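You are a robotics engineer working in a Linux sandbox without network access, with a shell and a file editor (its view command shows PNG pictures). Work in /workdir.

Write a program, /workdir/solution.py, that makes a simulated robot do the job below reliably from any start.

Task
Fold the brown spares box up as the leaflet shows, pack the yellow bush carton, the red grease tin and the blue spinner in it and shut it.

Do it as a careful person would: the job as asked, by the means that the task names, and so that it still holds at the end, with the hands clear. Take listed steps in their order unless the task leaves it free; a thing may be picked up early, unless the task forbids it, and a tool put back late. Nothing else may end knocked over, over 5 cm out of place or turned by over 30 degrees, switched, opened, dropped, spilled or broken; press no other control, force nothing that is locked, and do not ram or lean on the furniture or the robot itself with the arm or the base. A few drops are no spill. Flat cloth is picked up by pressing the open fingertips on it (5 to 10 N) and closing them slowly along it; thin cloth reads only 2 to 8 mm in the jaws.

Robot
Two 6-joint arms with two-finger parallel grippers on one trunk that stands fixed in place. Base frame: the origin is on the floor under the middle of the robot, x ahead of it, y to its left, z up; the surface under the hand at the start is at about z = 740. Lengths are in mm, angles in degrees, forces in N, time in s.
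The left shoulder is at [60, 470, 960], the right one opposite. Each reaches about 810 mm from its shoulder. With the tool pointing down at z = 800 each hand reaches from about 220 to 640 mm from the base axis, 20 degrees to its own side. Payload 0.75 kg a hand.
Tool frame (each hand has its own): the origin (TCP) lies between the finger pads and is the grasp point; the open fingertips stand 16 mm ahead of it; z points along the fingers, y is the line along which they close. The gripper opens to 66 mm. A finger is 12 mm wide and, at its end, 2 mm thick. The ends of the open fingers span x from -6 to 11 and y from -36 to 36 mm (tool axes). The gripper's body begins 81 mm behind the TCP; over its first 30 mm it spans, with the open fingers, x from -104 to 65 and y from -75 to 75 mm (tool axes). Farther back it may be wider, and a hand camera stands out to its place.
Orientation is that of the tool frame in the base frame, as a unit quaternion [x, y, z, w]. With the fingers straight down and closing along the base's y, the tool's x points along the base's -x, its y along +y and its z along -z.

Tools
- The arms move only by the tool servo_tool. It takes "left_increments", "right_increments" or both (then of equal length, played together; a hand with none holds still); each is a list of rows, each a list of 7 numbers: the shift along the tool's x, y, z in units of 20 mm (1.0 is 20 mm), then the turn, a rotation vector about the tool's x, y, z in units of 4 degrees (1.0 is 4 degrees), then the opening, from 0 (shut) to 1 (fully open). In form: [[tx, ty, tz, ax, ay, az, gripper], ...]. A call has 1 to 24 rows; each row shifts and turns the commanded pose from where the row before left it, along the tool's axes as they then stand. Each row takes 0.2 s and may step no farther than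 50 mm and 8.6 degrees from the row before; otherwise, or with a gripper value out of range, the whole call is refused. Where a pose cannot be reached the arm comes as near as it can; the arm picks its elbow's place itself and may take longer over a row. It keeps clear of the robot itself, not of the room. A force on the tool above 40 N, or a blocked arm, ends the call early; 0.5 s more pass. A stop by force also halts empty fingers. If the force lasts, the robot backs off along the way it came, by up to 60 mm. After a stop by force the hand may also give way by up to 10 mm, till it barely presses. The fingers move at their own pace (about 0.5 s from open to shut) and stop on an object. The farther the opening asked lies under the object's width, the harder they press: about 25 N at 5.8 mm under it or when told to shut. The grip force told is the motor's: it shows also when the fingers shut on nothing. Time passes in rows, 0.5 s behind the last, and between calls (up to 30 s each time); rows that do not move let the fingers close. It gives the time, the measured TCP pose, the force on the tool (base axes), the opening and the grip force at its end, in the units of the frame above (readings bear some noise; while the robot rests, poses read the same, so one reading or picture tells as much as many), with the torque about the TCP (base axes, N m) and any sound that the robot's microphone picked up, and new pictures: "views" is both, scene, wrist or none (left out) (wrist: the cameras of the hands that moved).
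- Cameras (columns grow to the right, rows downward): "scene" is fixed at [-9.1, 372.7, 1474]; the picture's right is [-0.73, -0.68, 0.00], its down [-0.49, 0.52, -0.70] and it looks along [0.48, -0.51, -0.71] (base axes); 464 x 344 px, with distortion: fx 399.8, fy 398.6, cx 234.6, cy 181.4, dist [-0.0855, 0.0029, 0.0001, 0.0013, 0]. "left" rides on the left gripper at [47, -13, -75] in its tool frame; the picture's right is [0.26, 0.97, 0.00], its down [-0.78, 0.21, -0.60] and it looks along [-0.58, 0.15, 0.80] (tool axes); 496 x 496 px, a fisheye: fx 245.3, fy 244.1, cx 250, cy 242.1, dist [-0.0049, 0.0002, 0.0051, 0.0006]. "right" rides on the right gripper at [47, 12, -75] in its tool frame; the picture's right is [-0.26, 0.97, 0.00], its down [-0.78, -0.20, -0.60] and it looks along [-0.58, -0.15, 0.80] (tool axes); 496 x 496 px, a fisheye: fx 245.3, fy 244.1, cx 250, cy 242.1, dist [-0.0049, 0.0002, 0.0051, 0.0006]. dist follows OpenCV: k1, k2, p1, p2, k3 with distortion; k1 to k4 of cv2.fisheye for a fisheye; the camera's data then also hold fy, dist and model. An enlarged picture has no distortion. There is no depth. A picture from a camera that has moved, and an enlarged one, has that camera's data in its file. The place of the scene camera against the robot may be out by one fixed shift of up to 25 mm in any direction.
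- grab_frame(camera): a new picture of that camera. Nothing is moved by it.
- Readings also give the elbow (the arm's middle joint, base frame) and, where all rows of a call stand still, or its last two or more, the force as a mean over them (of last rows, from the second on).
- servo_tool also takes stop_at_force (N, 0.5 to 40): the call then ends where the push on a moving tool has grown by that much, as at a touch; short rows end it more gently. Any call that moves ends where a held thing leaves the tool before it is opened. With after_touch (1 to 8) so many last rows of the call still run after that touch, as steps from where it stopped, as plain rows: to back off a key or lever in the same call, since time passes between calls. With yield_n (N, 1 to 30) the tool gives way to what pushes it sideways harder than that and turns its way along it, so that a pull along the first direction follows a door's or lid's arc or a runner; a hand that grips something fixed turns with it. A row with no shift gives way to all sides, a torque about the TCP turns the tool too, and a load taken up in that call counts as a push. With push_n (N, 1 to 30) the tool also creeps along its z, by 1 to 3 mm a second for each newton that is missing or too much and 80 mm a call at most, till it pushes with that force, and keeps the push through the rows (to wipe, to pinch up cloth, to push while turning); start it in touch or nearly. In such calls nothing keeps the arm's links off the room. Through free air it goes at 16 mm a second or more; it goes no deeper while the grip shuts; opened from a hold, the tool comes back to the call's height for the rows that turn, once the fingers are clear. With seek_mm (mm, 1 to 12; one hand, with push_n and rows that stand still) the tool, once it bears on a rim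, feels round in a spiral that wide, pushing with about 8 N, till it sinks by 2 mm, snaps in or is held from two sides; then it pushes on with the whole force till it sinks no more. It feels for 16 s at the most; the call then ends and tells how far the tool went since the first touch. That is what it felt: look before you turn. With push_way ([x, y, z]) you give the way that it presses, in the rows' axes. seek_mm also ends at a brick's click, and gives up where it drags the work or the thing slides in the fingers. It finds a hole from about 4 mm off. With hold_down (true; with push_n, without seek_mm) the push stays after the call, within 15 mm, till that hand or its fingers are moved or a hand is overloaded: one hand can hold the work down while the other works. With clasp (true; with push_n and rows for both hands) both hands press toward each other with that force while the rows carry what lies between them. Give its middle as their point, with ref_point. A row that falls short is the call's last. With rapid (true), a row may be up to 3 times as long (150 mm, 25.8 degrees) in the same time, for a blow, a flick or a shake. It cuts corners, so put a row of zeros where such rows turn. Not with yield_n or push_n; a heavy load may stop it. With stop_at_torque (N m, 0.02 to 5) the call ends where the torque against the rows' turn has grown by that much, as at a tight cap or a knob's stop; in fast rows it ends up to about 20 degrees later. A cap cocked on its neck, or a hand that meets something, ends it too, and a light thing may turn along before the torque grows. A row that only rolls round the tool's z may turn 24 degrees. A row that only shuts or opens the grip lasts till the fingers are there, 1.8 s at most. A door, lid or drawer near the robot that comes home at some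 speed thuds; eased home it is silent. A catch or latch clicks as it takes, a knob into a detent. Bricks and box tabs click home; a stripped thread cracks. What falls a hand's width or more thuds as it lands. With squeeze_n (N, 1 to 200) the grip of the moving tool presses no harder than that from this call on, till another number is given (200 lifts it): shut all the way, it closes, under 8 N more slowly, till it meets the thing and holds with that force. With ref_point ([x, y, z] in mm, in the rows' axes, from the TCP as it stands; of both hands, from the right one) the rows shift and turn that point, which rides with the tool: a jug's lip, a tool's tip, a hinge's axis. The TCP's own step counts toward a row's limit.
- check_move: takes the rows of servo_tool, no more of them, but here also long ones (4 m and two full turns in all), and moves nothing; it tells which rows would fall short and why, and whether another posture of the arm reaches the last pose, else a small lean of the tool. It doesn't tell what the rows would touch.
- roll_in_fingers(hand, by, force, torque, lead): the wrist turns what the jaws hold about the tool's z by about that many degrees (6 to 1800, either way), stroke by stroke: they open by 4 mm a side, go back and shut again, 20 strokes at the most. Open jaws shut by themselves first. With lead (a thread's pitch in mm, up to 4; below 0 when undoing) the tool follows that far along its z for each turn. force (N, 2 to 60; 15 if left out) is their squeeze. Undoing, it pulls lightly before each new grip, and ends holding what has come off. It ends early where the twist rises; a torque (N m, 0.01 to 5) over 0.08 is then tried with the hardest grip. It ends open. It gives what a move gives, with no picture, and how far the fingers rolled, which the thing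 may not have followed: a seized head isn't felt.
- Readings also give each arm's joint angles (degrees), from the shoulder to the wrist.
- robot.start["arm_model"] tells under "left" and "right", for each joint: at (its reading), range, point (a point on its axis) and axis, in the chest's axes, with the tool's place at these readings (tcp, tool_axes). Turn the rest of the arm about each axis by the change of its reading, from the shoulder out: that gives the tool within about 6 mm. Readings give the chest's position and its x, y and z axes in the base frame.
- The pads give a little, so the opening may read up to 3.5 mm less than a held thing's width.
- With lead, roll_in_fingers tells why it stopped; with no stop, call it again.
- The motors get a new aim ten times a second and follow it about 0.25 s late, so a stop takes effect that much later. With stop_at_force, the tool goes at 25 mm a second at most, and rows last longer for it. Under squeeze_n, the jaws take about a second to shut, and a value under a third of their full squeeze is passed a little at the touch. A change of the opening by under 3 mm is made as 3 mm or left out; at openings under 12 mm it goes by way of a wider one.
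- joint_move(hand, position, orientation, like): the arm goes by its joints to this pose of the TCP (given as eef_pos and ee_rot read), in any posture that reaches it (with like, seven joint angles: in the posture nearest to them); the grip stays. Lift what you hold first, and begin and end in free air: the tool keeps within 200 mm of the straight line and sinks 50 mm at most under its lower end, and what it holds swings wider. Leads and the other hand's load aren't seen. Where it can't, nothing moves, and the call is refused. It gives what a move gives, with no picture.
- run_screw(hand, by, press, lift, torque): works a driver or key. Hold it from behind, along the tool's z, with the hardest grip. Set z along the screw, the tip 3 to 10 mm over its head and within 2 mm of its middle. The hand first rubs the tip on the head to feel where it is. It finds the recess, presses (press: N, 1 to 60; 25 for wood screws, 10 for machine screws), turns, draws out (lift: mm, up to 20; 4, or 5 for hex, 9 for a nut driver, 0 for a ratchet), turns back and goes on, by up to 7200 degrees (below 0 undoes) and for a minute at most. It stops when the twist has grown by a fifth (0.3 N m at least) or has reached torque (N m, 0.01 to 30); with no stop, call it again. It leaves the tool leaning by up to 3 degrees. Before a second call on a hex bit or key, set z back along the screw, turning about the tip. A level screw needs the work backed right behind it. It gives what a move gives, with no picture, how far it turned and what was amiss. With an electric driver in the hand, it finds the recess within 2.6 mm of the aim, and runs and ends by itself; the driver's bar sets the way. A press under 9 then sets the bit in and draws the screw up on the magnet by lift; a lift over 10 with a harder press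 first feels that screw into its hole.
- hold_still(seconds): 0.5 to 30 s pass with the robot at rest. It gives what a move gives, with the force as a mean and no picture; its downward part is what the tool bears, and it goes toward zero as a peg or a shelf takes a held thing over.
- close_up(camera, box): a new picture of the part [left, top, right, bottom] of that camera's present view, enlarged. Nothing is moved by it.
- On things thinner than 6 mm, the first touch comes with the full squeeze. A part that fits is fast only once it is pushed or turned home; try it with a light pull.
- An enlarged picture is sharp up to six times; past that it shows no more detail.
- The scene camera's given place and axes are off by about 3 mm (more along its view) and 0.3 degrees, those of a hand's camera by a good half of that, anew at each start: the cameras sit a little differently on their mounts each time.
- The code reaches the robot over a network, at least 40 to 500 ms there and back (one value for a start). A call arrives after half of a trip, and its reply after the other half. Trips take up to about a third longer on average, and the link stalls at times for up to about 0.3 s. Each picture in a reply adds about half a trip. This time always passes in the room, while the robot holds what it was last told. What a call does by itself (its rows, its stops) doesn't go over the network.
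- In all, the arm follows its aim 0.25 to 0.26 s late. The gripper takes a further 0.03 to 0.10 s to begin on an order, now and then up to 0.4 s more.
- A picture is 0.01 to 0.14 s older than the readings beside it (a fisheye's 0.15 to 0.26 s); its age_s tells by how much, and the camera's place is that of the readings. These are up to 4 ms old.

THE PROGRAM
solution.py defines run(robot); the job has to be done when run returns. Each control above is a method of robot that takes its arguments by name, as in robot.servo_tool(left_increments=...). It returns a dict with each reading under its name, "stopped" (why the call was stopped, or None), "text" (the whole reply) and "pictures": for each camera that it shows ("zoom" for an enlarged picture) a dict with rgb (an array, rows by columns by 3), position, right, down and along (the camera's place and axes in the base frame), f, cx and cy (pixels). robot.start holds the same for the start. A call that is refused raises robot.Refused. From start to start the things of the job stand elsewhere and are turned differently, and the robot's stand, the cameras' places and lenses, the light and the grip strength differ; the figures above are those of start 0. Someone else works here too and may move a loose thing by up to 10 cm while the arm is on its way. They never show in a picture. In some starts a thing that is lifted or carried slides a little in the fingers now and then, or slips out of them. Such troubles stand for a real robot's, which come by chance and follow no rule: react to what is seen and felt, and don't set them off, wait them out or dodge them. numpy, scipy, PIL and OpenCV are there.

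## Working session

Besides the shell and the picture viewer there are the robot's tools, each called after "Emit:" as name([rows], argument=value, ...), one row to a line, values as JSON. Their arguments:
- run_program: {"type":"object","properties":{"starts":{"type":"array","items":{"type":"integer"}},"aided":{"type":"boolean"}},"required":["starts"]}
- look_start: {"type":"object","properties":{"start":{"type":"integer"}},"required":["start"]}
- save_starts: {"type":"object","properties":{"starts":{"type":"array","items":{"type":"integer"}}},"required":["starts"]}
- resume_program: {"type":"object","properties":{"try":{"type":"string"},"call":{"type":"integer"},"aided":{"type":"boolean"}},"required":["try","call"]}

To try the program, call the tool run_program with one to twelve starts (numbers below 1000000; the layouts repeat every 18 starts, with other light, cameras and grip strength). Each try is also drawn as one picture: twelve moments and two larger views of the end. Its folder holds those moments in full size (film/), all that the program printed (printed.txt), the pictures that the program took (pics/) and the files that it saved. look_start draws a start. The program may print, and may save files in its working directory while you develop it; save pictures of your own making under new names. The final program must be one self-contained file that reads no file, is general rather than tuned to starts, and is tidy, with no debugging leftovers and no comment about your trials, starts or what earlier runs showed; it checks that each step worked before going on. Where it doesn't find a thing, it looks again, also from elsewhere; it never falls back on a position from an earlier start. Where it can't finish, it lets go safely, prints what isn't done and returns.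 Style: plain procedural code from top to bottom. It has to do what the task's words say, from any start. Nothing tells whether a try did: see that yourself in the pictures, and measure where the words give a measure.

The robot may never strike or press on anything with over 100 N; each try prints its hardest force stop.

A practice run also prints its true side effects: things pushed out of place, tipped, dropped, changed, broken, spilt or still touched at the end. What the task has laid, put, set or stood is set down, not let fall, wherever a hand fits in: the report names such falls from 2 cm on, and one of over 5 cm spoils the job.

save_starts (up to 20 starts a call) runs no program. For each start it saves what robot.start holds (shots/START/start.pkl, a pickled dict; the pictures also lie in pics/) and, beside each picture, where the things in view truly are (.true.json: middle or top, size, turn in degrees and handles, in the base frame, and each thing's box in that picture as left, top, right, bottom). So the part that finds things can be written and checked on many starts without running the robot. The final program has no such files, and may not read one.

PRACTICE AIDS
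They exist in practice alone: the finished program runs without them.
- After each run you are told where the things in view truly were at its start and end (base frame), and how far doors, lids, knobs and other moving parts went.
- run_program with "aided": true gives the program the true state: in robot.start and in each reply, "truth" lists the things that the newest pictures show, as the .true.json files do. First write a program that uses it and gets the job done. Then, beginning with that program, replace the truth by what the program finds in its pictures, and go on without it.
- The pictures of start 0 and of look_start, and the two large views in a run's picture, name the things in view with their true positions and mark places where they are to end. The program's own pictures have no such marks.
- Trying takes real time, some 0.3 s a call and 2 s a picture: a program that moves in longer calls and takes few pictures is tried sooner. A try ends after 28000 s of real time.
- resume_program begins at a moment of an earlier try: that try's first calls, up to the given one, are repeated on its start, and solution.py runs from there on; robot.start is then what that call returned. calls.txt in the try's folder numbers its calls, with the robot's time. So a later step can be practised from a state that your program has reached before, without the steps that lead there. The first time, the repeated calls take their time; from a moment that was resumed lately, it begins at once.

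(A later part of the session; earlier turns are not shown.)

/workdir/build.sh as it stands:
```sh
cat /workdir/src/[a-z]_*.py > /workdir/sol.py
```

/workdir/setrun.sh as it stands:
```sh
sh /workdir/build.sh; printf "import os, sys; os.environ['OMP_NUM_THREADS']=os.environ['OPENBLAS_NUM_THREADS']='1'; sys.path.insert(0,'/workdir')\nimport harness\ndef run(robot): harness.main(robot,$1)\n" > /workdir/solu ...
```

```bash
cd /workdir; cat src/b_vision.py
```

```text
# ---------------------------------------------------------------- the blank

HALF = 1.5
FLUTE = 7.65
FLOOR = BOARD_TOP + HALF
BOARD_SIZE = vec(350, 780, 0)
SIDE_OUTLINE = [(81.5, -83.5), (132.3, -83.5), (132.3, 83.5), (81.5, 83.5)]
EAR_OUTLINE = [(85, 83.5), (130.8, 83.5), (130.8, 123), (120.8, 143), (85, 143)]
WING_OUTLINE = [(77.5, -294.5), (120, -278), (120, -192), (112, -175), (103, -161), (95, -151.5), (86, -146), (77.5, -144.5)]
# the middle lines of the floor's slots and of the cuts beside the ears, on the far half
SLIT_LINES = [[(27, 79.9), (63, 79.9)], [(83.9, 92), (83.9, 137)], [(83.25, -88), (83.25, -137)]]


def mirrored(outline, x=-1, y=1):
    return [(x * u, y * v) for u, v in outline][::x * y]


def symmetric(half):
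    return half + mirrored(half)


# name: (parent, a point on the crease, the crease's axis, outline), all as they lie in the flat blank
PANELS = {
    'floor': (None, None, None, symmetric([(81.5, -86.5), (81.5, 86.5)])),
    'near side': ('floor', -81.5 * X, Y, mirrored(SIDE_OUTLINE)),
    'far side': ('floor', 81.5 * X, -Y, SIDE_OUTLINE),
    'near front ear': ('near side', 83.5 * Y, X, mirrored(EAR_OUTLINE)),
    'far front ear': ('far side', 83.5 * Y, X, EAR_OUTLINE),
    'near back ear': ('near side', -83.5 * Y, -X, mirrored(EAR_OUTLINE, -1, -1)),
    'far back ear': ('far side', -83.5 * Y, -X, mirrored(EAR_OUTLINE, 1, -1)),
    'front wall': ('floor', 86.5 * Y, X, symmetric([(81.5, 86.5), (83, 93), (83, 137.8)])),
    'wall top': ('front wall', 137.8 * Y, X, symmetric([(79, 137.8), (79, 144.6)])),
    'inner wall': ('wall top', 144.6 * Y, X,
                   symmetric([(79, 144.6), (76, 193.8), (62, 193.8), (60, 196.8), (30, 196.8), (28, 193.8)])),
    'back wall': ('floor', -86.5 * Y, -X, symmetric([(81.5, -138), (81.5, -86.5)])),
    'lid': ('back wall', -138 * Y, -X, symmetric([(77.5, -301), (77.5, -138)])),
    'near wing': ('lid', -77.5 * X, Y, mirrored(WING_OUTLINE)),
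    'far wing': ('lid', 77.5 * X, -Y, WING_OUTLINE),
    'tuck flap': ('lid', -301 * Y, -X, symmetric([(61, -343), (72, -301)])),
}
SIDE = {-1: 'near', 1: 'far'}
EDGE, FLUTES, SLIT = range(3)


def rim_points():
    """Points round every panel and along the slits: their panel, place, direction and kind, and whether they are corners."""
    lines = [(index, pair, EDGE) for index, (_, _, _, loop) in enumerate(PANELS.values()) for pair in zip(loop, loop[1:] + loop[:1])]
    lines += [(0, mirrored(line, side), SLIT) for line in SLIT_LINES for side in SIDE]
    points = [(index, vec(*start, 0) + vec(*np.subtract(end, start), 0) * share, unit(vec(*np.subtract(end, start), 0)),
               FLUTES if abs(start[0]) > 130 and start[0] == end[0] else kind, share == 0)
              for index, (start, end), kind in lines
              for share in np.linspace(0, 1, int(length(np.subtract(end, start)) / 4) + 1, endpoint=False)]
    return map(np.array, zip(*points))


RIM_PANEL, RIM, RIM_DIRECTION, RIM_KIND, RIM_CORNER = rim_points()


def panel_frames(angles):
    """For each panel, the motion that takes it from the flat blank to where these crease angles put it."""
    frames = {'floor': ROOM}
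    for name, (parent, point, axis, _) in list(PANELS.items())[1:]:
        turn = rotation(axis * float(angles[name]))
        frames[name] = compose(frames[parent], (point - turn @ point, turn))
    return frames


def folded(points, panels, angles):
    origins, axes = map(np.array, zip(*panel_frames(angles).values()))
    return origins[panels] + np.einsum('nij,nj->ni', axes[panels], points)


def angles_with(changes):
    return {**BOX['angles'], **changes}


# ---------------------------------------------------------------- pictures

def project(view, eye, points):
    """Pixels of points, for a pose of the hand given in the same frame as they are."""
    position, axes = compose(eye, view['mount'])
    local = (points - position) @ axes
    radius = np.hypot(local[..., 0], local[..., 1]) + 1e-9
    angle = np.arctan2(radius, local[..., 2])
    square = np.minimum(angle, 1.3) ** 2
    scale = angle * np.polyval([*view['dist'][::-1], 1], square) / radius
    return local[..., :2] * scale[..., None] * [view['f'], view['fy']] + [view['cx'], view['cy']]


def sample(image, pixels):
    grid = np.float32(pixels).reshape(len(pixels), -1, 2)
    return cv2.remap(image, grid[..., 0], grid[..., 1], cv2.INTER_LINEAR).reshape(pixels.shape[:-1] + image.shape[2:])


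def block(xs, ys, zs):
    return np.array(np.meshgrid(*[np.linspace(*span, 4) for span in (xs, ys, zs)])).reshape(3, -1).T


def arm_parts(hand, whole):
    """Convex pieces that hold the fingers, or the whole hand and forearm, as points in the base frame."""
    position, axes = as_true(hand, reading(hand))
    half = gap(hand) / 2
    parts = [np.array([(x, side * (half + y), 16 - back) for back, low, high, thick in
                       ((-1, -5, 12, 3), (40, -21, 18, 20), (62, -31, 23, 27), (90, -31, 27, 30))
                       for x in np.linspace(low, high, 4) for y in (back * 0.06 - 1, thick)]) for side in (-1, 1)]
    if whole:
        parts += [block((-40, 40), (-82, 82), (-135, -60)), block((-118, 75), (-42, 42), (-160, -62)),
                  block((-50, 50), (-50, 50), (-245, -125))]
    parts = [position + part @ axes.T for part in parts]
    if whole:
        points, _ = joint_axes(hand, (position, axes))
        parts += [np.concatenate([point + block(*[(-45, 45)] * 3) for point in pair])
                  for pair in zip(np.linspace(points[3], points[2], 4), np.linspace(points[3], points[2], 4)[1:])]
    return parts


def eye_pose(read, joints, errors):
    """The pose of the hand that agrees with what its camera sees."""
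    return compose(true_pose(read, *joints, errors), (errors[9:12], rotation(errors[12:15])))


def picture(hand):
    """A picture of the hand's camera, with the hand's pose and the pixels that no arm covers."""
    wait(0.5)
    shot = call('grab_frame', camera=hand)['pictures'][hand]
    read = reading(hand)
    view = {key: shot[key] for key in ('f', 'fy', 'cx', 'cy', 'dist', 'rgb')}
    view.update(hand=hand, read=read, eye=eye_pose(read, joint_axes(hand, read), ARM[hand]['errors']),
                mount=within(read, (vec(*shot['position']), np.column_stack([shot[key] for key in ('right', 'down', 'along')]))))
    rows, columns = view['rgb'].shape[:2]
    clear = np.zeros((rows, columns), np.uint8)
    cv2.circle(clear, (int(view['cx']), int(view['cy'])), 258, 1, -1)
    clear[int(rows * 0.85):] = 0
    for each in HANDS:
        for part in arm_parts(each, each != hand):
            pixels = project(view, view['eye'], part)
            pixels = pixels[np.linalg.norm(pixels - [view['cx'], view['cy']], axis=1) < 1.9 * view['f']]
            if len(pixels) > 2:
                cv2.fillConvexPoly(clear, cv2.convexHull(pixels.astype(np.int32)), 0)
    view['clear'] = cv2.erode(clear, np.ones((5, 5), np.uint8), borderValue=0).astype(np.float32)
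    return with_tones(view)


def with_tones(view):
    """Adds the pixels' warmth and lightness to a picture, and which of them have the board behind them.

    Till the board's extent is known, plain red serves for warmth, as it does not fall off toward the white leaflet.
    """
    rgb = cv2.GaussianBlur(np.float32(view['rgb'] / ARM[view['hand']].get('white', 1)), (0, 0), 0.6)
    warmth, board = rgb[..., 0], np.ones_like(view['clear'])
    if BOX['board'] is not None:
        warmth = rgb[..., 0] - rgb[..., 2]
        board = cv2.fillPoly(0 * board, [np.int32(project(view, view['eye'], BOX['board']))], 1)
    return {**view, 'tones': np.dstack([warmth, rgb.mean(2)]), 'board': board}


def from_above(view, eye, image, middle, half_size, scale):
    """An image laid out on the level plane through middle, and the place of its first pixel."""
    corner = middle - vec(*half_size, 0)
    ys, xs = np.mgrid[:int(2 * half_size[1] / scale), :int(2 * half_size[0] / scale)] * scale
    return sample(image, project(view, eye, corner + np.dstack([xs, ys, 0 * xs]))), corner


def cardness(view):
    """About 1 where the picture has the colour of card, -1 where it has not, 0 where an arm hides it."""
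    rgb = cv2.GaussianBlur(view['rgb'].astype(np.float32), (0, 0), 1)
    warmth = (rgb[..., 0] - rgb[..., 2]) / (rgb[..., 0] + rgb[..., 2] + 20)
    middle, span = ARM[view['hand']].get('warmth', (0.11, 0.1))
    return np.float32(np.clip((warmth - middle) / span, -1, 1) * view['clear'])


# ---------------------------------------------------------------- seeing the box

def silhouette(to_pixels, angles, shape):
    mask = np.zeros(shape, np.uint8)
    for layer in (-HALF, 0, HALF):
        pixels = np.round(to_pixels(folded(RIM + layer * Z, RIM_PANEL, angles)) * 16).astype(np.int32)
        for panel in range(len(PANELS)):
            cv2.fillPoly(mask, [pixels[(RIM_PANEL == panel) & (RIM_KIND != SLIT)]], 1, shift=4)
    return mask.astype(np.float32)


def outline(view, eye, angles):
    """The rim points that a picture can show: open slits, the walls' fluted tops, and where the box stands out from the board.

    Gives their panels, their places in the blank, their kinds, their pixels, and the directions across
    and along the rim in the picture.
    """
    middle = folded(RIM, RIM_PANEL, angles)
    direction, normal = (folded(RIM + step, RIM_PANEL, angles) - middle for step in (RIM_DIRECTION, Z))
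    face, rays = np.cross(direction, normal), middle - compose(eye, view['mount'])[0]
    rays /= np.linalg.norm(rays, axis=1, keepdims=True)
    aside = np.cross(direction, rays)
    aside *= np.copysign(1 / np.linalg.norm(aside, axis=1), (aside * face).sum(1))[:, None]
    lengthwise = project(view, eye, middle + direction) - project(view, eye, middle)
    stretch = np.linalg.norm(lengthwise, axis=1)
    covered = (RIM[:, 1] > 83.5) & (angles['wall top'] > 45) | (RIM[:, 1] < -83.5) & (angles['lid'] > 45)
    kinds = np.where((RIM_KIND == FLUTES) & (covered | (-(face * rays).sum(1) * stretch < 0.78)), EDGE, RIM_KIND)
    layer = HALF * np.choose(kinds, [np.sign((aside * normal).sum(1)), -0.5, 1])[:, None]
    edge = middle + layer * normal
    pixels = project(view, eye, edge)
    outward = lengthwise[:, ::-1] * [1, -1]
    outward *= np.copysign(1 / stretch, ((project(view, eye, edge + aside) - pixels) * outward).sum(1))[:, None]
    bare = view['board'] * (1 - silhouette(lambda points: project(view, eye, points), angles, view['clear'].shape))
    stands_out = (sample(bare, pixels + 2 * outward) > 0.5) & (sample(bare, pixels + 3.5 * outward) > 0.5)
    side, ear = (np.where(RIM[:, 0] < 0, angles['near ' + name], angles['far ' + name]) for name in ('side', 'front ear'))
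    gaping = np.where(abs(RIM[:, 0]) > 80, side < 5, ear < 30) & (stretch * rays[:, 2] < -0.4)
    keep = ~RIM_CORNER & (stretch > 0.25) & (sample(view['clear'], pixels) > 0.99) & np.choose(kinds, [stands_out, True, gaping])
    return (part[keep] for part in (RIM_PANEL, RIM + layer * Z, kinds, pixels, outward, lengthwise))


def edge_offsets(view, kinds, pixels, outward, lengthwise, reach):
    """How far along each normal the card's colour ends, the flutes lie or the slit is, and whether that shows clearly."""
    steps = np.arange(-reach - 4.5, reach + 4.6, 0.5)
    lines = pixels[:, None] + outward[:, None] * steps[:, None]
    strips = np.array([sample(view['tones'], lines + lengthwise[:, None] * way) for way in np.linspace(-FLUTE, FLUTE, 9)])
    warmth, light, clear = strips[2:-2, ..., 0].max(0), strips[..., 1], sample(view['clear'], lines)
    brightness = light.mean((0, 2))[:, None]
    fall = (warmth[:, 6:-10] - warmth[:, 10:-6]) / (5 + 0.07 * warmth.max(1, keepdims=True))
    ripple = cv2.GaussianBlur(abs(light[2:] - light[:-2]).mean(0) - abs(light[4:] - light[:-4]).mean(0), (0, 1), 3)
    smooth = cv2.GaussianBlur(light[3:-3].mean(0), (0, 1), 3)
    dip = np.minimum(smooth[:, :-16], smooth[:, 16:]) - smooth[:, 8:-8]
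    strength = np.choose(kinds[:, None], [fall, ripple[:, 8:-8] / (0.2 + 0.015 * brightness), dip / (0.07 * brightness + 1)])
    strength *= clear[:, 6:-10] * clear[:, 10:-6] > 0.99
    steps = steps[8:-8]
    best = np.argmax((strength * np.exp(-0.5 * (steps / reach) ** 2))[:, 1:-1], axis=1) + 1
    before, peak, after = (strength[np.arange(len(pixels)), best + shift] for shift in (-1, 0, 1))
    return steps[best] + 0.5 * np.clip(0.5 * (after - before) / np.maximum(2 * peak - before - after, 1e-3), -1, 1), peak > 1


def fit_box(view, frame, angles, box_spread, hand_spread, angle_spread, reaches):
    """Moves the box, the hand and some creases, each within its spread, till the outline lies on the picture's edges.

    Gives the box's frame and angles, the hand's pose in that frame and its variance, and for each panel
    the counts of outline points that are in view and that found their edge.
    """
    eye = within(frame, view['eye'])
    spread = np.r_[np.repeat(box_spread, [2, 1]), np.repeat(hand_spread, 3), 0.3, list(angle_spread.values())]
    change = np.zeros(len(spread))

    def state(values):
        return (within(flat_pose(*values[:3]), shifted(eye, values[3:9])),
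                {**angles, **{name: angles[name] + value for name, value in zip(angle_spread, values[10:])}})

    def misses(values):
        pose, bent = state(values)
        return ((project(view, pose, folded(points, panels, bent)) - edges) * outward).sum(1) + values[9] * (kinds == EDGE)

    for reach in reaches:
        panels, points, kinds, pixels, outward, lengthwise = outline(view, *state(change))
        if len(points) < 20:
            return {'frame': frame, 'angles': angles, 'count': np.ones(len(PANELS)), 'found': np.zeros(len(PANELS))}
        offsets, found = edge_offsets(view, kinds, pixels, outward, lengthwise, reach)
        edges = pixels + outward * offsets[:, None]
        miss = misses(change)
        slopes = np.stack([(misses(change + 0.01 * step) - miss) / 0.01 for step in np.eye(len(change))], axis=1)
        step = np.zeros(len(change))
        for _ in range(5):
            weights = 0.3 * found / (1 + ((miss + slopes @ step) / max(reach / 3, 1.2)) ** 2) ** 2
            variance = np.linalg.inv((slopes.T * weights) @ slopes + np.diag(spread ** -2.0))
            step = -variance @ ((slopes.T * weights) @ miss + change / spread ** 2)
        change += step
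    return {'frame': compose(frame, flat_pose(*change[:3])), 'angles': state(change)[1], 'eye': state(change)[0],
            'variance': variance[3:9, 3:9], 'count': np.bincount(panels, minlength=len(PANELS)),
            'found': np.bincount(panels, found & (abs(misses(change)) < 1.5), len(PANELS))}


def share_found(fit):
    return fit['found'].sum() / max(fit['count'].sum(), 50)


def merit(fit):
    return 1.5 * fit['found'].sum() - fit['count'].sum()


def colour_maps(view, eye, middle, half_size, scale):
    """Where card, where anything else and where dark board shows on a level plane, and the place of the first pixel."""
    colour = cardness(view)
    light = cv2.GaussianBlur(view['tones'][..., 1], (0, 0), 1)
    dark = np.clip(4 - 4 * light / np.median(light[colour > 0.5].tolist() + [150]), 0, 1)
    maps, corner = from_above(view, eye, np.float32(np.maximum(np.dstack([colour, -colour, -colour * dark]), 0)), middle, half_size, scale)
    return cv2.split(maps), corner


def best_match(maps, templates):
    """How well and at which pixel the maps together match their templates best."""
    return cv2.minMaxLoc(sum(cv2.matchTemplate(*pair, cv2.TM_CCORR) for pair in zip(maps, templates)))[1::2]


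def search_board(view):
    """The outline of the dark work board under the blank."""
    scale, half_size = 3, vec(240, 450)
    (card, _, board), corner = colour_maps(view, view['eye'], vec(*BOX['frame'][0][:2], BOARD_TOP), half_size + 200, scale)
    blank = silhouette(lambda points: (BOX['frame'][0] + points @ BOX['frame'][1].T - corner)[:, :2] / scale, BOX['angles'], card.shape)
    corners = BOARD_SIZE / 2 * [(1, 1, 0), (-1, 1, 0), (-1, -1, 0), (1, -1, 0), (1, 1, 0)]
    best = (-np.inf,)
    for yaw in np.arange(-5, 5.1, 0.5):
        inside = np.zeros((2 * half_size[::-1] / scale).astype(int), np.float32)
        cv2.fillPoly(inside, [np.int32(((corners @ rot(Z, yaw).T)[:, :2] + half_size) / scale * 16)], 1, shift=4)
        ring = cv2.dilate(inside, np.ones((11, 11), np.uint8)) - inside
        score, place = best_match((card * (1 - blank), board, blank), (ring - inside, -ring, inside))
        best = max(best, (score, *(corner[:2] + half_size + scale * vec(*place)), yaw))
    corners = (corners - vec(4, 10, 0) * np.sign(corners)) @ rot(Z, best[3]).T + vec(*best[1:3], BOARD_TOP)
    return np.concatenate([np.linspace(*pair, 40) for pair in zip(corners, corners[1:])])


def search_box(view, frame, angles, distance, turn):
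    """The box frame, within that distance and turn of the given one, with card inside its silhouette and board round it."""
    scale, half_size = 2.5, vec(260, 420)
    eye = within(frame, view['eye'])
    camera = compose(eye, view['mount'])[0]
    maps, corner = colour_maps(view, eye, -HALF * Z, half_size + distance, scale)
    shape = (2 * half_size[::-1] / scale).astype(int)
    best = (-np.inf,)
    for yaw in np.arange(-turn, turn + 1, 2.5):
        def to_pixels(points):
            rays = points @ rot(Z, yaw).T - camera
            return ((camera + rays * (camera[2] + HALF) / np.maximum(-rays[:, 2:], 40))[:, :2] + half_size) / scale
        inside = silhouette(to_pixels, angles, shape)
        ring = cv2.dilate(inside, np.ones((13, 13), np.uint8)) - inside
        core = cv2.erode(inside, np.ones((13, 13), np.uint8))
        score, place = best_match(maps, (0.5 * (inside - core - ring), -inside, ring))
        best = max(best, (score, *(corner[:2] + half_size + scale * vec(*place)), yaw))
    return compose(frame, flat_pose(*best[1:]))
```

```bash
cd /workdir; python3 -m pyflakes sol.py 2>&1 | head; python3 - <<'E'
import ast,re,collections
s=open('sol.py').read(); t=ast.parse(s)
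names=collections.Counter(re.findall(r'[A-Za-z_][A-Za-z_0-9]*',s))
for n in t.body:
    ids=[n.name] if isinstance(n,(ast.FunctionDef,ast.ClassDef)) else [x.id for tg in getattr(n,'targets',[]) for x in ast.walk(tg) if isinstance(x,ast.Name)]
    for i in ids:
        if names[i]<2: print('unused',i)
for f in ast.walk(t):
    if isinstance(f,ast.FunctionDef):
        st=collections.Counter(); ld=set()
        for x in ast.walk(f):
            if isinstance(x,ast.Name): (st.update([x.id]) if isinstance(x.ctx,ast.Store) else ld.add(x.id))
        for a in f.args.args: st[a.arg]+=1
        u=[k for k in st if k not in ld and k!='_']
        if u: print(f.name,'unused locals',u)
L=[len(l) for l in s.split('\n')]
print(len(L),[(k,sum(l>k for l in L)) for k in (100,110,120,130,140)])
E
```

```text
python3.13: No module named pyflakes
unused run
1872 [(100, 203), (110, 121), (120, 60), (130, 15), (140, 1)]
```

```bash
cd /workdir; cp -r src old/src_099; sh setrun.sh "use='vision',strict=8"; cat solution.py
```

```text
import os, sys; os.environ['OMP_NUM_THREADS']=os.environ['OPENBLAS_NUM_THREADS']='1'; sys.path.insert(0,'/workdir')
import harness
def run(robot): harness.main(robot,use='vision',strict=8)
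```

Emit:
run_program(starts=[102,103,112,113,114,115,116,117,118,119,120,121], aided=true)

```text
start 102: the program ran to its end; ended at 1434 s after 801 calls; force stops 0; side effects: none; picture: runs/099_start102/film.png
truly, at the start (base frame, mm): brown spares box middle [365.0, -147.0, 749.0], turned 179.0 degrees; yellow bush carton middle [513.0, 110.0, 758.0], turned 100.0 degrees; brown spares box inside top [365.0, -149.0, 751.0], turned 179.0 degrees; red grease tin middle [408.0, 173.0, 758.0], turned -112.0 degrees; blue spinner middle [311.0, 127.0, 758.0], turned -105.0 degrees; brown spares box right side middle [257.0, -146.0, 749.0], turned to -0.0 degrees (shut 90.0, open 0.0); black work board middle [364.0, -194.0, 744.0], turned -91.0 degrees; brown spares box front wall middle [366.0, -35.0, 749.0], turned to -0.0 degrees (shut 90.0, open 0.0); brown spares box right front ear middle [259.0, -33.0, 749.0], turned to -0.0 degrees (shut 90.0, open 0.0); brown spares box wall top middle [366.0, -6.0, 749.0], turned to -0.0 degrees (shut 90.0, open 0.0); brown spares box back wall middle [364.0, -259.0, 749.0], turned to -0.0 degrees (shut 90.0, open 0.0); brown spares box right back ear middle [257.0, -258.0, 749.0], turned to 0.0 degrees (shut 90.0, open 0.0); brown spares box left side middle [472.0, -148.0, 749.0], turned to -0.0 degrees (shut 90.0, open 0.0); brown spares box inner wall middle [366.0, 23.0, 749.0], turned to 0.0 degrees (shut 90.0, open 0.0); brown spares box left front ear middle [473.0, -35.0, 749.0], turned to -0.0 degrees (shut 90.0, open 0.0); brown spares box left back ear middle [471.0, -260.0, 749.0], turned to 0.0 degrees (shut 90.0, open 0.0)
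truly, at the end (base frame, mm): brown spares box middle [376.0, 5.0, 749.0], turned 180.0 degrees; yellow bush carton middle [349.0, 24.0, 761.0], turned 90.0 degrees; brown spares box inside top [376.0, 3.0, 751.0], turned 180.0 degrees; red grease tin middle [349.0, -34.0, 761.0], turned -109.0 degrees; blue spinner middle [404.0, -1.0, 761.0], turned -103.0 degrees; red plug middle [443.0, 333.0, 746.0], turned 90.0 degrees; purple plug middle [443.0, 291.0, 746.0], turned 90.0 degrees; white plug middle [443.0, 375.0, 746.0], turned 90.0 degrees; brown spares box wall top middle [376.0, 88.0, 801.0], turned to 88.8 degrees (shut 90.0, open 0.0); brown spares box right front ear middle [324.0, 88.0, 775.0], turned to 89.6 degrees (shut 90.0, open 0.0); brown spares box front wall middle [376.0, 92.0, 775.0], turned to 89.4 degrees (shut 90.0, open 0.0); brown spares box lid flap middle [376.0, 80.0, 783.0], turned to 88.3 degrees (shut 90.0, open 0.0); red lead middle [562.0, 333.0, 743.0]; purple lead middle [562.0, 290.0, 743.0]; white lead middle [562.0, 375.0, 743.0]; black work board middle [363.0, -192.0, 744.0], turned -90.0 degrees
truly, parts that move: brown spares box right side turns from 90 (shut) to 0 (open) degrees: -0 at the start, -0 to 147 on the way, 89.5 at the end; brown spares box front wall turns from 90 (shut) to 0 (open) degrees: -0 at the start, -0 to 90.6 on the way, 89.4 at the end; brown spares box right front ear turns from 90 (shut) to 0 (open) degrees: -0 at the start, -28.6 to 148.8 on the way, 89.6 at the end; brown spares box wall top turns from 90 (shut) to 0 (open) degrees: -0 at the start, -0 to 97.8 on the way, 88.8 at the end; brown spares box back wall turns from 90 (shut) to 0 (open) degrees: -0 at the start, -1.7 to 87.8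 on the way, 87.4 at the end; brown spares box right back ear turns from 90 (shut) to 0 (open) degrees: 0 at the start, -28.5 to 148.4 on the way, 89.4 at the end; brown spares box left side turns from 90 (shut) to 0 (open) degrees: -0 at the start, -0 to 139.2 on the way, 91.3 at the end; brown spares box inner wall turns from 90 (shut) to 0 (open) degrees: 0 at the start, 0 to 107.7 on the way, 90.4 at the end
The box is folded, packed and shut.

start 103: the program ran to its end; ended at 1431 s after 820 calls; force stops 0; side effects: none; picture: runs/099_start103/film.png
truly, at the start (base frame, mm): brown spares box middle [417.0, -46.0, 749.0], turned 179.0 degrees; yellow bush carton middle [491.0, 203.0, 758.0], turned 45.0 degrees; brown spares box inside top [417.0, -47.0, 751.0], turned 179.0 degrees; red grease tin middle [307.0, 148.0, 758.0], turned -29.0 degrees; blue spinner middle [351.0, 270.0, 758.0], turned -152.0 degrees; brown spares box right side middle [310.0, -44.0, 749.0], turned to -0.0 degrees (shut 90.0, open 0.0); brown spares box right back ear middle [308.0, -155.0, 749.0], turned to 0.0 degrees (shut 90.0, open 0.0); black work board middle [416.0, -92.0, 744.0], turned -91.0 degrees; brown spares box back wall middle [415.0, -158.0, 749.0], turned to -0.0 degrees (shut 90.0, open 0.0); brown spares box right front ear middle [312.0, 69.0, 749.0], turned to -0.0 degrees (shut 90.0, open 0.0); brown spares box inner wall middle [420.0, 124.0, 749.0], turned to 0.0 degrees (shut 90.0, open 0.0); brown spares box right lid wing middle [316.0, -266.0, 749.0], turned to 0.0 degrees (shut 90.0, open 0.0); brown spares box wall top middle [420.0, 95.0, 749.0], turned to -0.0 degrees (shut 90.0, open 0.0); brown spares box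 front wall middle [419.0, 67.0, 749.0], turned to -0.0 degrees (shut 90.0, open 0.0); brown spares box lid middle [413.0, -265.0, 749.0], turned to 0.0 degrees (shut 90.0, open 0.0); purple plug middle [493.0, 391.0, 746.0], turned 90.0 degrees
truly, at the end (base frame, mm): brown spares box middle [385.0, -2.0, 749.0], turned 175.0 degrees; yellow bush carton middle [359.0, 21.0, 761.0], turned -95.0 degrees; brown spares box inside top [385.0, -3.0, 751.0], turned 175.0 degrees; red grease tin middle [359.0, -38.0, 761.0], turned -38.0 degrees; blue spinner middle [413.0, -9.0, 761.0], turned -158.0 degrees; purple plug middle [493.0, 391.0, 746.0], turned 90.0 degrees; brown spares box wall top middle [392.0, 82.0, 801.0], turned to 84.7 degrees (shut 90.0, open 0.0); red plug middle [493.0, 433.0, 746.0], turned 90.0 degrees; brown spares box right front ear middle [340.0, 86.0, 775.0], turned to 89.6 degrees (shut 90.0, open 0.0); brown spares box front wall middle [392.0, 85.0, 775.0], turned to 89.5 degrees (shut 90.0, open 0.0); brown spares box lid flap middle [391.0, 73.0, 787.0], turned to 89.1 degrees (shut 90.0, open 0.0); white plug middle [493.0, 475.0, 746.0], turned 90.0 degrees; brown spares box inner wall middle [392.0, 78.0, 776.0], turned to 94.4 degrees (shut 90.0, open 0.0); purple lead middle [612.0, 390.0, 743.0]; brown spares box right lid wing middle [309.0, 1.0, 784.0], turned to 92.2 degrees (shut 90.0, open 0.0); brown spares box lid middle [385.0, -9.0, 804.0], turned to 90.1 degrees (shut 90.0, open 0.0)
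truly, parts that move: brown spares box right side turns from 90 (shut) to 0 (open) degrees: -0 at the start, -0 to 145.5 on the way, 89.1 at the end; brown spares box right back ear turns from 90 (shut) to 0 (open) degrees: 0 at the start, -25.9 to 149 on the way, 89.4 at the end; brown spares box back wall turns from 90 (shut) to 0 (open) degrees: -0 at the start, -1.7 to 88.2 on the way, 87.3 at the end; brown spares box right front ear turns from 90 (shut) to 0 (open) degrees: -0 at the start, -25.9 to 148.8 on the way, 89.6 at the end; brown spares box inner wall turns from 90 (shut) to 0 (open) degrees: 0 at the start, 0 to 109.1 on the way, 94.4 at the end; brown spares box right lid wing turns from 90 (shut) to 0 (open) degrees: 0 at the start, 0 to 155.1 on the way, 92.2 at the end; brown spares box wall top turns from 90 (shut) to 0 (open) degrees: -0 at the start, -0 to 97.2 on the way, 84.7 at the end; brown spares box front wall turns from 90 (shut) to 0 (open) degrees: -0 at the start, -0 to 91.6 on the way, 89.5 at the end
The box is folded, packed and shut.

start 112: the program ran to its end; ended at 1293 s after 793 calls; force stops 0; side effects: none; picture: runs/099_start112/film.png
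truly, at the start (base frame, mm): brown spares box middle [457.0, -78.0, 749.0], turned 179.0 degrees; yellow bush carton middle [623.0, 227.0, 758.0], turned 3.0 degrees; brown spares box inside top [457.0, -79.0, 751.0], turned 179.0 degrees; red grease tin middle [438.0, 184.0, 758.0], turned 123.0 degrees; blue spinner middle [319.0, 104.0, 758.0], turned 116.0 degrees; brown spares box right side middle [350.0, -77.0, 749.0], turned to -0.0 degrees (shut 90.0, open 0.0); brown spares box right front ear middle [351.0, 36.0, 749.0], turned to -0.0 degrees (shut 90.0, open 0.0); brown spares box right back ear middle [349.0, -189.0, 749.0], turned to 0.0 degrees (shut 90.0, open 0.0); black work board middle [456.0, -124.0, 744.0], turned -91.0 degrees; brown spares box front wall middle [458.0, 35.0, 749.0], turned to -0.0 degrees (shut 90.0, open 0.0); brown spares box back wall middle [456.0, -190.0, 749.0], turned to -0.0 degrees (shut 90.0, open 0.0); brown spares box wall top middle [458.0, 63.0, 749.0], turned to -0.0 degrees (shut 90.0, open 0.0); brown spares box inner wall middle [458.0, 92.0, 749.0], turned to 0.0 degrees (shut 90.0, open 0.0); brown spares box right lid wing middle [358.0, -299.0, 749.0], turned to 0.0 degrees (shut 90.0, open 0.0); brown spares box left side middle [564.0, -79.0, 749.0], turned to -0.0 degrees (shut 90.0, open 0.0); brown spares box lid middle [455.0, -297.0, 749.0], turned to 0.0 degrees (shut 90.0, open 0.0)
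truly, at the end (base frame, mm): brown spares box middle [373.0, -10.0, 749.0], turned 178.0 degrees; yellow bush carton middle [346.0, 12.0, 761.0], turned -92.0 degrees; brown spares box inside top [373.0, -12.0, 751.0], turned 178.0 degrees; red grease tin middle [346.0, -48.0, 761.0], turned 121.0 degrees; blue spinner middle [401.0, -15.0, 761.0], turned 113.0 degrees; brown spares box wall top middle [377.0, 73.0, 801.0], turned to 87.4 degrees (shut 90.0, open 0.0); brown spares box right front ear middle [324.0, 76.0, 775.0], turned to 89.6 degrees (shut 90.0, open 0.0); purple plug middle [543.0, 341.0, 746.0], turned 90.0 degrees; brown spares box front wall middle [377.0, 77.0, 775.0], turned to 89.4 degrees (shut 90.0, open 0.0); red plug middle [543.0, 383.0, 746.0], turned 90.0 degrees; brown spares box lid flap middle [376.0, 65.0, 785.0], turned to 88.8 degrees (shut 90.0, open 0.0); brown spares box inner wall middle [377.0, 70.0, 776.0], turned to 91.8 degrees (shut 90.0, open 0.0); white plug middle [543.0, 425.0, 746.0], turned 90.0 degrees; brown spares box back wall middle [370.0, -98.0, 775.0], turned to 87.4 degrees (shut 90.0, open 0.0); brown spares box right back ear middle [317.0, -91.0, 775.0], turned to 89.4 degrees (shut 90.0, open 0.0); brown spares box lid middle [373.0, -17.0, 803.0], turned to 90.5 degrees (shut 90.0, open 0.0)
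truly, parts that move: brown spares box right side turns from 90 (shut) to 0 (open) degrees: -0 at the start, -0 to 146.6 on the way, 89.1 at the end; brown spares box right front ear turns from 90 (shut) to 0 (open) degrees: -0 at the start, -27.9 to 148.6 on the way, 89.6 at the end; brown spares box right back ear turns from 90 (shut) to 0 (open) degrees: 0 at the start, -27.9 to 149.1 on the way, 89.4 at the end; brown spares box front wall turns from 90 (shut) to 0 (open) degrees: -0 at the start, -0 to 90.8 on the way, 89.4 at the end; brown spares box back wall turns from 90 (shut) to 0 (open) degrees: -0 at the start, -1.6 to 87.9 on the way, 87.4 at the end; brown spares box wall top turns from 90 (shut) to 0 (open) degrees: -0 at the start, -0 to 98.1 on the way, 87.4 at the end; brown spares box inner wall turns from 90 (shut) to 0 (open) degrees: 0 at the start, 0 to 107.9 on the way, 91.8 at the end; brown spares box right lid wing turns from 90 (shut) to 0 (open) degrees: 0 at the start, 0 to 156 on the way, 92.8 at the end
The box is folded, packed and shut.

start 113: the program ran to its end; ended at 1592 s after 813 calls; force stops 0; side effects: none; picture: runs/099_start113/film.png
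truly, at the start (base frame, mm): brown spares box middle [398.0, -147.0, 749.0], turned 179.0 degrees; yellow bush carton middle [379.0, 84.0, 758.0], turned 4.0 degrees; brown spares box inside top [398.0, -149.0, 751.0], turned 179.0 degrees; red grease tin middle [523.0, 62.0, 758.0], turned -131.0 degrees; blue spinner middle [372.0, 201.0, 757.0], turned 38.0 degrees; brown spares box right front ear middle [293.0, -33.0, 749.0], turned to -0.0 degrees (shut 90.0, open 0.0); brown spares box right side middle [291.0, -145.0, 749.0], turned to -0.0 degrees (shut 90.0, open 0.0); brown spares box inner wall middle [401.0, 22.0, 749.0], turned to 0.0 degrees (shut 90.0, open 0.0); brown spares box wall top middle [401.0, -6.0, 749.0], turned to 0.0 degrees (shut 90.0, open 0.0); brown spares box front wall middle [400.0, -35.0, 749.0], turned to -0.0 degrees (shut 90.0, open 0.0); brown spares box right back ear middle [288.0, -257.0, 749.0], turned to 0.0 degrees (shut 90.0, open 0.0); black work board middle [397.0, -194.0, 744.0], turned -91.0 degrees; brown spares box back wall middle [395.0, -260.0, 749.0], turned to -0.0 degrees (shut 90.0, open 0.0); brown spares box left front ear middle [507.0, -37.0, 749.0], turned to -0.0 degrees (shut 90.0, open 0.0); brown spares box left side middle [505.0, -150.0, 749.0], turned to -0.0 degrees (shut 90.0, open 0.0); brown spares box right lid wing middle [296.0, -368.0, 749.0], turned to 0.0 degrees (shut 90.0, open 0.0)
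truly, at the end (base frame, mm): brown spares box middle [373.0, -3.0, 749.0], turned 178.0 degrees; yellow bush carton middle [343.0, 22.0, 761.0], turned -92.0 degrees; brown spares box inside top [373.0, -5.0, 751.0], turned 178.0 degrees; red grease tin middle [347.0, -41.0, 761.0], turned 16.0 degrees; blue spinner middle [400.0, -8.0, 761.0], turned 39.0 degrees; red plug middle [493.0, 333.0, 746.0], turned 90.0 degrees; purple plug middle [493.0, 291.0, 746.0], turned 90.0 degrees; brown spares box wall top middle [376.0, 81.0, 800.0], turned to 90.5 degrees (shut 90.0, open 0.0); brown spares box right front ear middle [323.0, 82.0, 775.0], turned to 89.6 degrees (shut 90.0, open 0.0); brown spares box front wall middle [376.0, 84.0, 775.0], turned to 89.4 degrees (shut 90.0, open 0.0); brown spares box lid flap middle [376.0, 72.0, 780.0], turned to 87.5 degrees (shut 90.0, open 0.0); brown spares box inner wall middle [376.0, 77.0, 775.0], turned to 88.7 degrees (shut 90.0, open 0.0); black work board middle [396.0, -194.0, 744.0], turned -91.0 degrees; red lead middle [612.0, 333.0, 743.0]; white lead middle [612.0, 375.0, 743.0]; purple lead middle [612.0, 290.0, 743.0]
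truly, parts that move: brown spares box right front ear turns from 90 (shut) to 0 (open) degrees: -0 at the start, -29.8 to 148.7 on the way, 89.6 at the end; brown spares box right side turns from 90 (shut) to 0 (open) degrees: -0 at the start, -0 to 147.2 on the way, 89.2 at the end; brown spares box inner wall turns from 90 (shut) to 0 (open) degrees: 0 at the start, 0 to 108.3 on the way, 88.7 at the end; brown spares box wall top turns from 90 (shut) to 0 (open) degrees: 0 at the start, 0 to 97.6 on the way, 90.5 at the end; brown spares box front wall turns from 90 (shut) to 0 (open) degrees: -0 at the start, -0 to 91.4 on the way, 89.4 at the end; brown spares box right back ear turns from 90 (shut) to 0 (open) degrees: 0 at the start, -29.8 to 148.9 on the way, 89.4 at the end; brown spares box back wall turns from 90 (shut) to 0 (open) degrees: -0 at the start, -1.7 to 87.8 on the way, 87.5 at the end; brown spares box left front ear turns from 90 (shut) to 0 (open) degrees: -0 at the start, -11.1 to 148.4 on the way, 89.6 at the end
The box is folded, packed and shut.

start 114: the program ran to its end; ended at 1469 s after 865 calls; force stops 0; side effects: none; picture: runs/099_start114/film.png
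truly, at the start (base frame, mm): brown spares box middle [418.0, -44.0, 749.0], turned 179.0 degrees; yellow bush carton middle [287.0, 175.0, 758.0], turned 8.0 degrees; brown spares box inside top [418.0, -46.0, 751.0], turned 179.0 degrees; red grease tin middle [419.0, 208.0, 758.0], turned 13.0 degrees; blue spinner middle [423.0, 275.0, 758.0], turned -170.0 degrees; brown spares box right side middle [311.0, -42.0, 749.0], turned to -0.0 degrees (shut 90.0, open 0.0); black work board middle [417.0, -91.0, 744.0], turned -91.0 degrees; brown spares box right back ear middle [309.0, -153.0, 749.0], turned to 0.0 degrees (shut 90.0, open 0.0); brown spares box back wall middle [416.0, -156.0, 749.0], turned to -0.0 degrees (shut 90.0, open 0.0); brown spares box right front ear middle [313.0, 71.0, 749.0], turned to -0.0 degrees (shut 90.0, open 0.0); brown spares box inner wall middle [421.0, 126.0, 749.0], turned to 0.0 degrees (shut 90.0, open 0.0); brown spares box front wall middle [420.0, 68.0, 749.0], turned to -0.0 degrees (shut 90.0, open 0.0); brown spares box wall top middle [421.0, 97.0, 749.0], turned to -0.0 degrees (shut 90.0, open 0.0); brown spares box left side middle [525.0, -46.0, 749.0], turned to -0.0 degrees (shut 90.0, open 0.0); brown spares box left back ear middle [523.0, -158.0, 749.0], turned to 0.0 degrees (shut 90.0, open 0.0); brown spares box right lid wing middle [317.0, -264.0, 749.0], turned to 0.0 degrees (shut 90.0, open 0.0)
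truly, at the end (base frame, mm): brown spares box middle [385.0, -1.0, 749.0], turned 180.0 degrees; yellow bush carton middle [357.0, 20.0, 761.0], turned -90.0 degrees; brown spares box inside top [385.0, -3.0, 751.0], turned 180.0 degrees; red grease tin middle [359.0, -38.0, 761.0], turned 179.0 degrees; blue spinner middle [413.0, -9.0, 761.0], turned -168.0 degrees; purple plug middle [493.0, 391.0, 746.0], turned 90.0 degrees; brown spares box wall top middle [385.0, 82.0, 800.0], turned to 94.2 degrees (shut 90.0, open 0.0); red plug middle [493.0, 433.0, 746.0], turned 90.0 degrees; brown spares box right front ear middle [333.0, 82.0, 775.0], turned to 89.6 degrees (shut 90.0, open 0.0); brown spares box front wall middle [385.0, 86.0, 775.0], turned to 89.5 degrees (shut 90.0, open 0.0); brown spares box lid flap middle [385.0, 74.0, 787.0], turned to 89.2 degrees (shut 90.0, open 0.0); white plug middle [493.0, 475.0, 746.0], turned 90.0 degrees; brown spares box inner wall middle [385.0, 79.0, 775.0], turned to 85.0 degrees (shut 90.0, open 0.0); purple lead middle [612.0, 390.0, 743.0]; brown spares box lid middle [385.0, -8.0, 804.0], turned to 90.0 degrees (shut 90.0, open 0.0); brown spares box right lid wing middle [308.0, -4.0, 785.0], turned to 91.4 degrees (shut 90.0, open 0.0)
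truly, parts that move: brown spares box right side turns from 90 (shut) to 0 (open) degrees: -0 at the start, -0 to 147 on the way, 89.8 at the end; brown spares box right back ear turns from 90 (shut) to 0 (open) degrees: 0 at the start, -28.5 to 148.8 on the way, 89.4 at the end; brown spares box back wall turns from 90 (shut) to 0 (open) degrees: -0 at the start, -1.7 to 87.9 on the way, 87.3 at the end; brown spares box right front ear turns from 90 (shut) to 0 (open) degrees: -0 at the start, -28.6 to 148.6 on the way, 89.6 at the end; brown spares box inner wall turns from 90 (shut) to 0 (open) degrees: 0 at the start, 0 to 106 on the way, 85 at the end; brown spares box front wall turns from 90 (shut) to 0 (open) degrees: -0 at the start, -0 to 90.6 on the way, 89.5 at the end; brown spares box wall top turns from 90 (shut) to 0 (open) degrees: -0 at the start, -0 to 97.5 on the way, 94.2 at the end; brown spares box left side turns from 90 (shut) to 0 (open) degrees: -0 at the start, -0 to 142.7 on the way, 90.1 at the end
While clearing the board: a thing slipped out of the fingers.
The box is folded, packed and shut.

start 115: the program ran to its end; ended at 1601 s after 924 calls; force stops 0; side effects: none; picture: runs/099_start115/film.png
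truly, at the start (base frame, mm): brown spares box middle [412.0, -137.0, 749.0], turned 179.0 degrees; yellow bush carton middle [554.0, 188.0, 758.0], turned 159.0 degrees; brown spares box inside top [412.0, -139.0, 751.0], turned 179.0 degrees; red grease tin middle [396.0, 172.0, 758.0], turned 46.0 degrees; blue spinner middle [527.0, 52.0, 758.0], turned -45.0 degrees; brown spares box right side middle [305.0, -136.0, 749.0], turned to -0.0 degrees (shut 90.0, open 0.0); purple plug middle [493.0, 291.0, 746.0], turned 90.0 degrees; brown spares box inner wall middle [415.0, 32.0, 749.0], turned to 0.0 degrees (shut 90.0, open 0.0); black work board middle [411.0, -184.0, 744.0], turned -91.0 degrees; brown spares box right back ear middle [303.0, -247.0, 749.0], turned to 0.0 degrees (shut 90.0, open 0.0); brown spares box right front ear middle [307.0, -23.0, 749.0], turned to -0.0 degrees (shut 90.0, open 0.0); red plug middle [493.0, 333.0, 746.0], turned 90.0 degrees; brown spares box wall top middle [414.0, 4.0, 749.0], turned to -0.0 degrees (shut 90.0, open 0.0); brown spares box back wall middle [410.0, -250.0, 749.0], turned to -0.0 degrees (shut 90.0, open 0.0); brown spares box front wall middle [414.0, -25.0, 749.0], turned to -0.0 degrees (shut 90.0, open 0.0); white plug middle [493.0, 375.0, 746.0], turned 90.0 degrees
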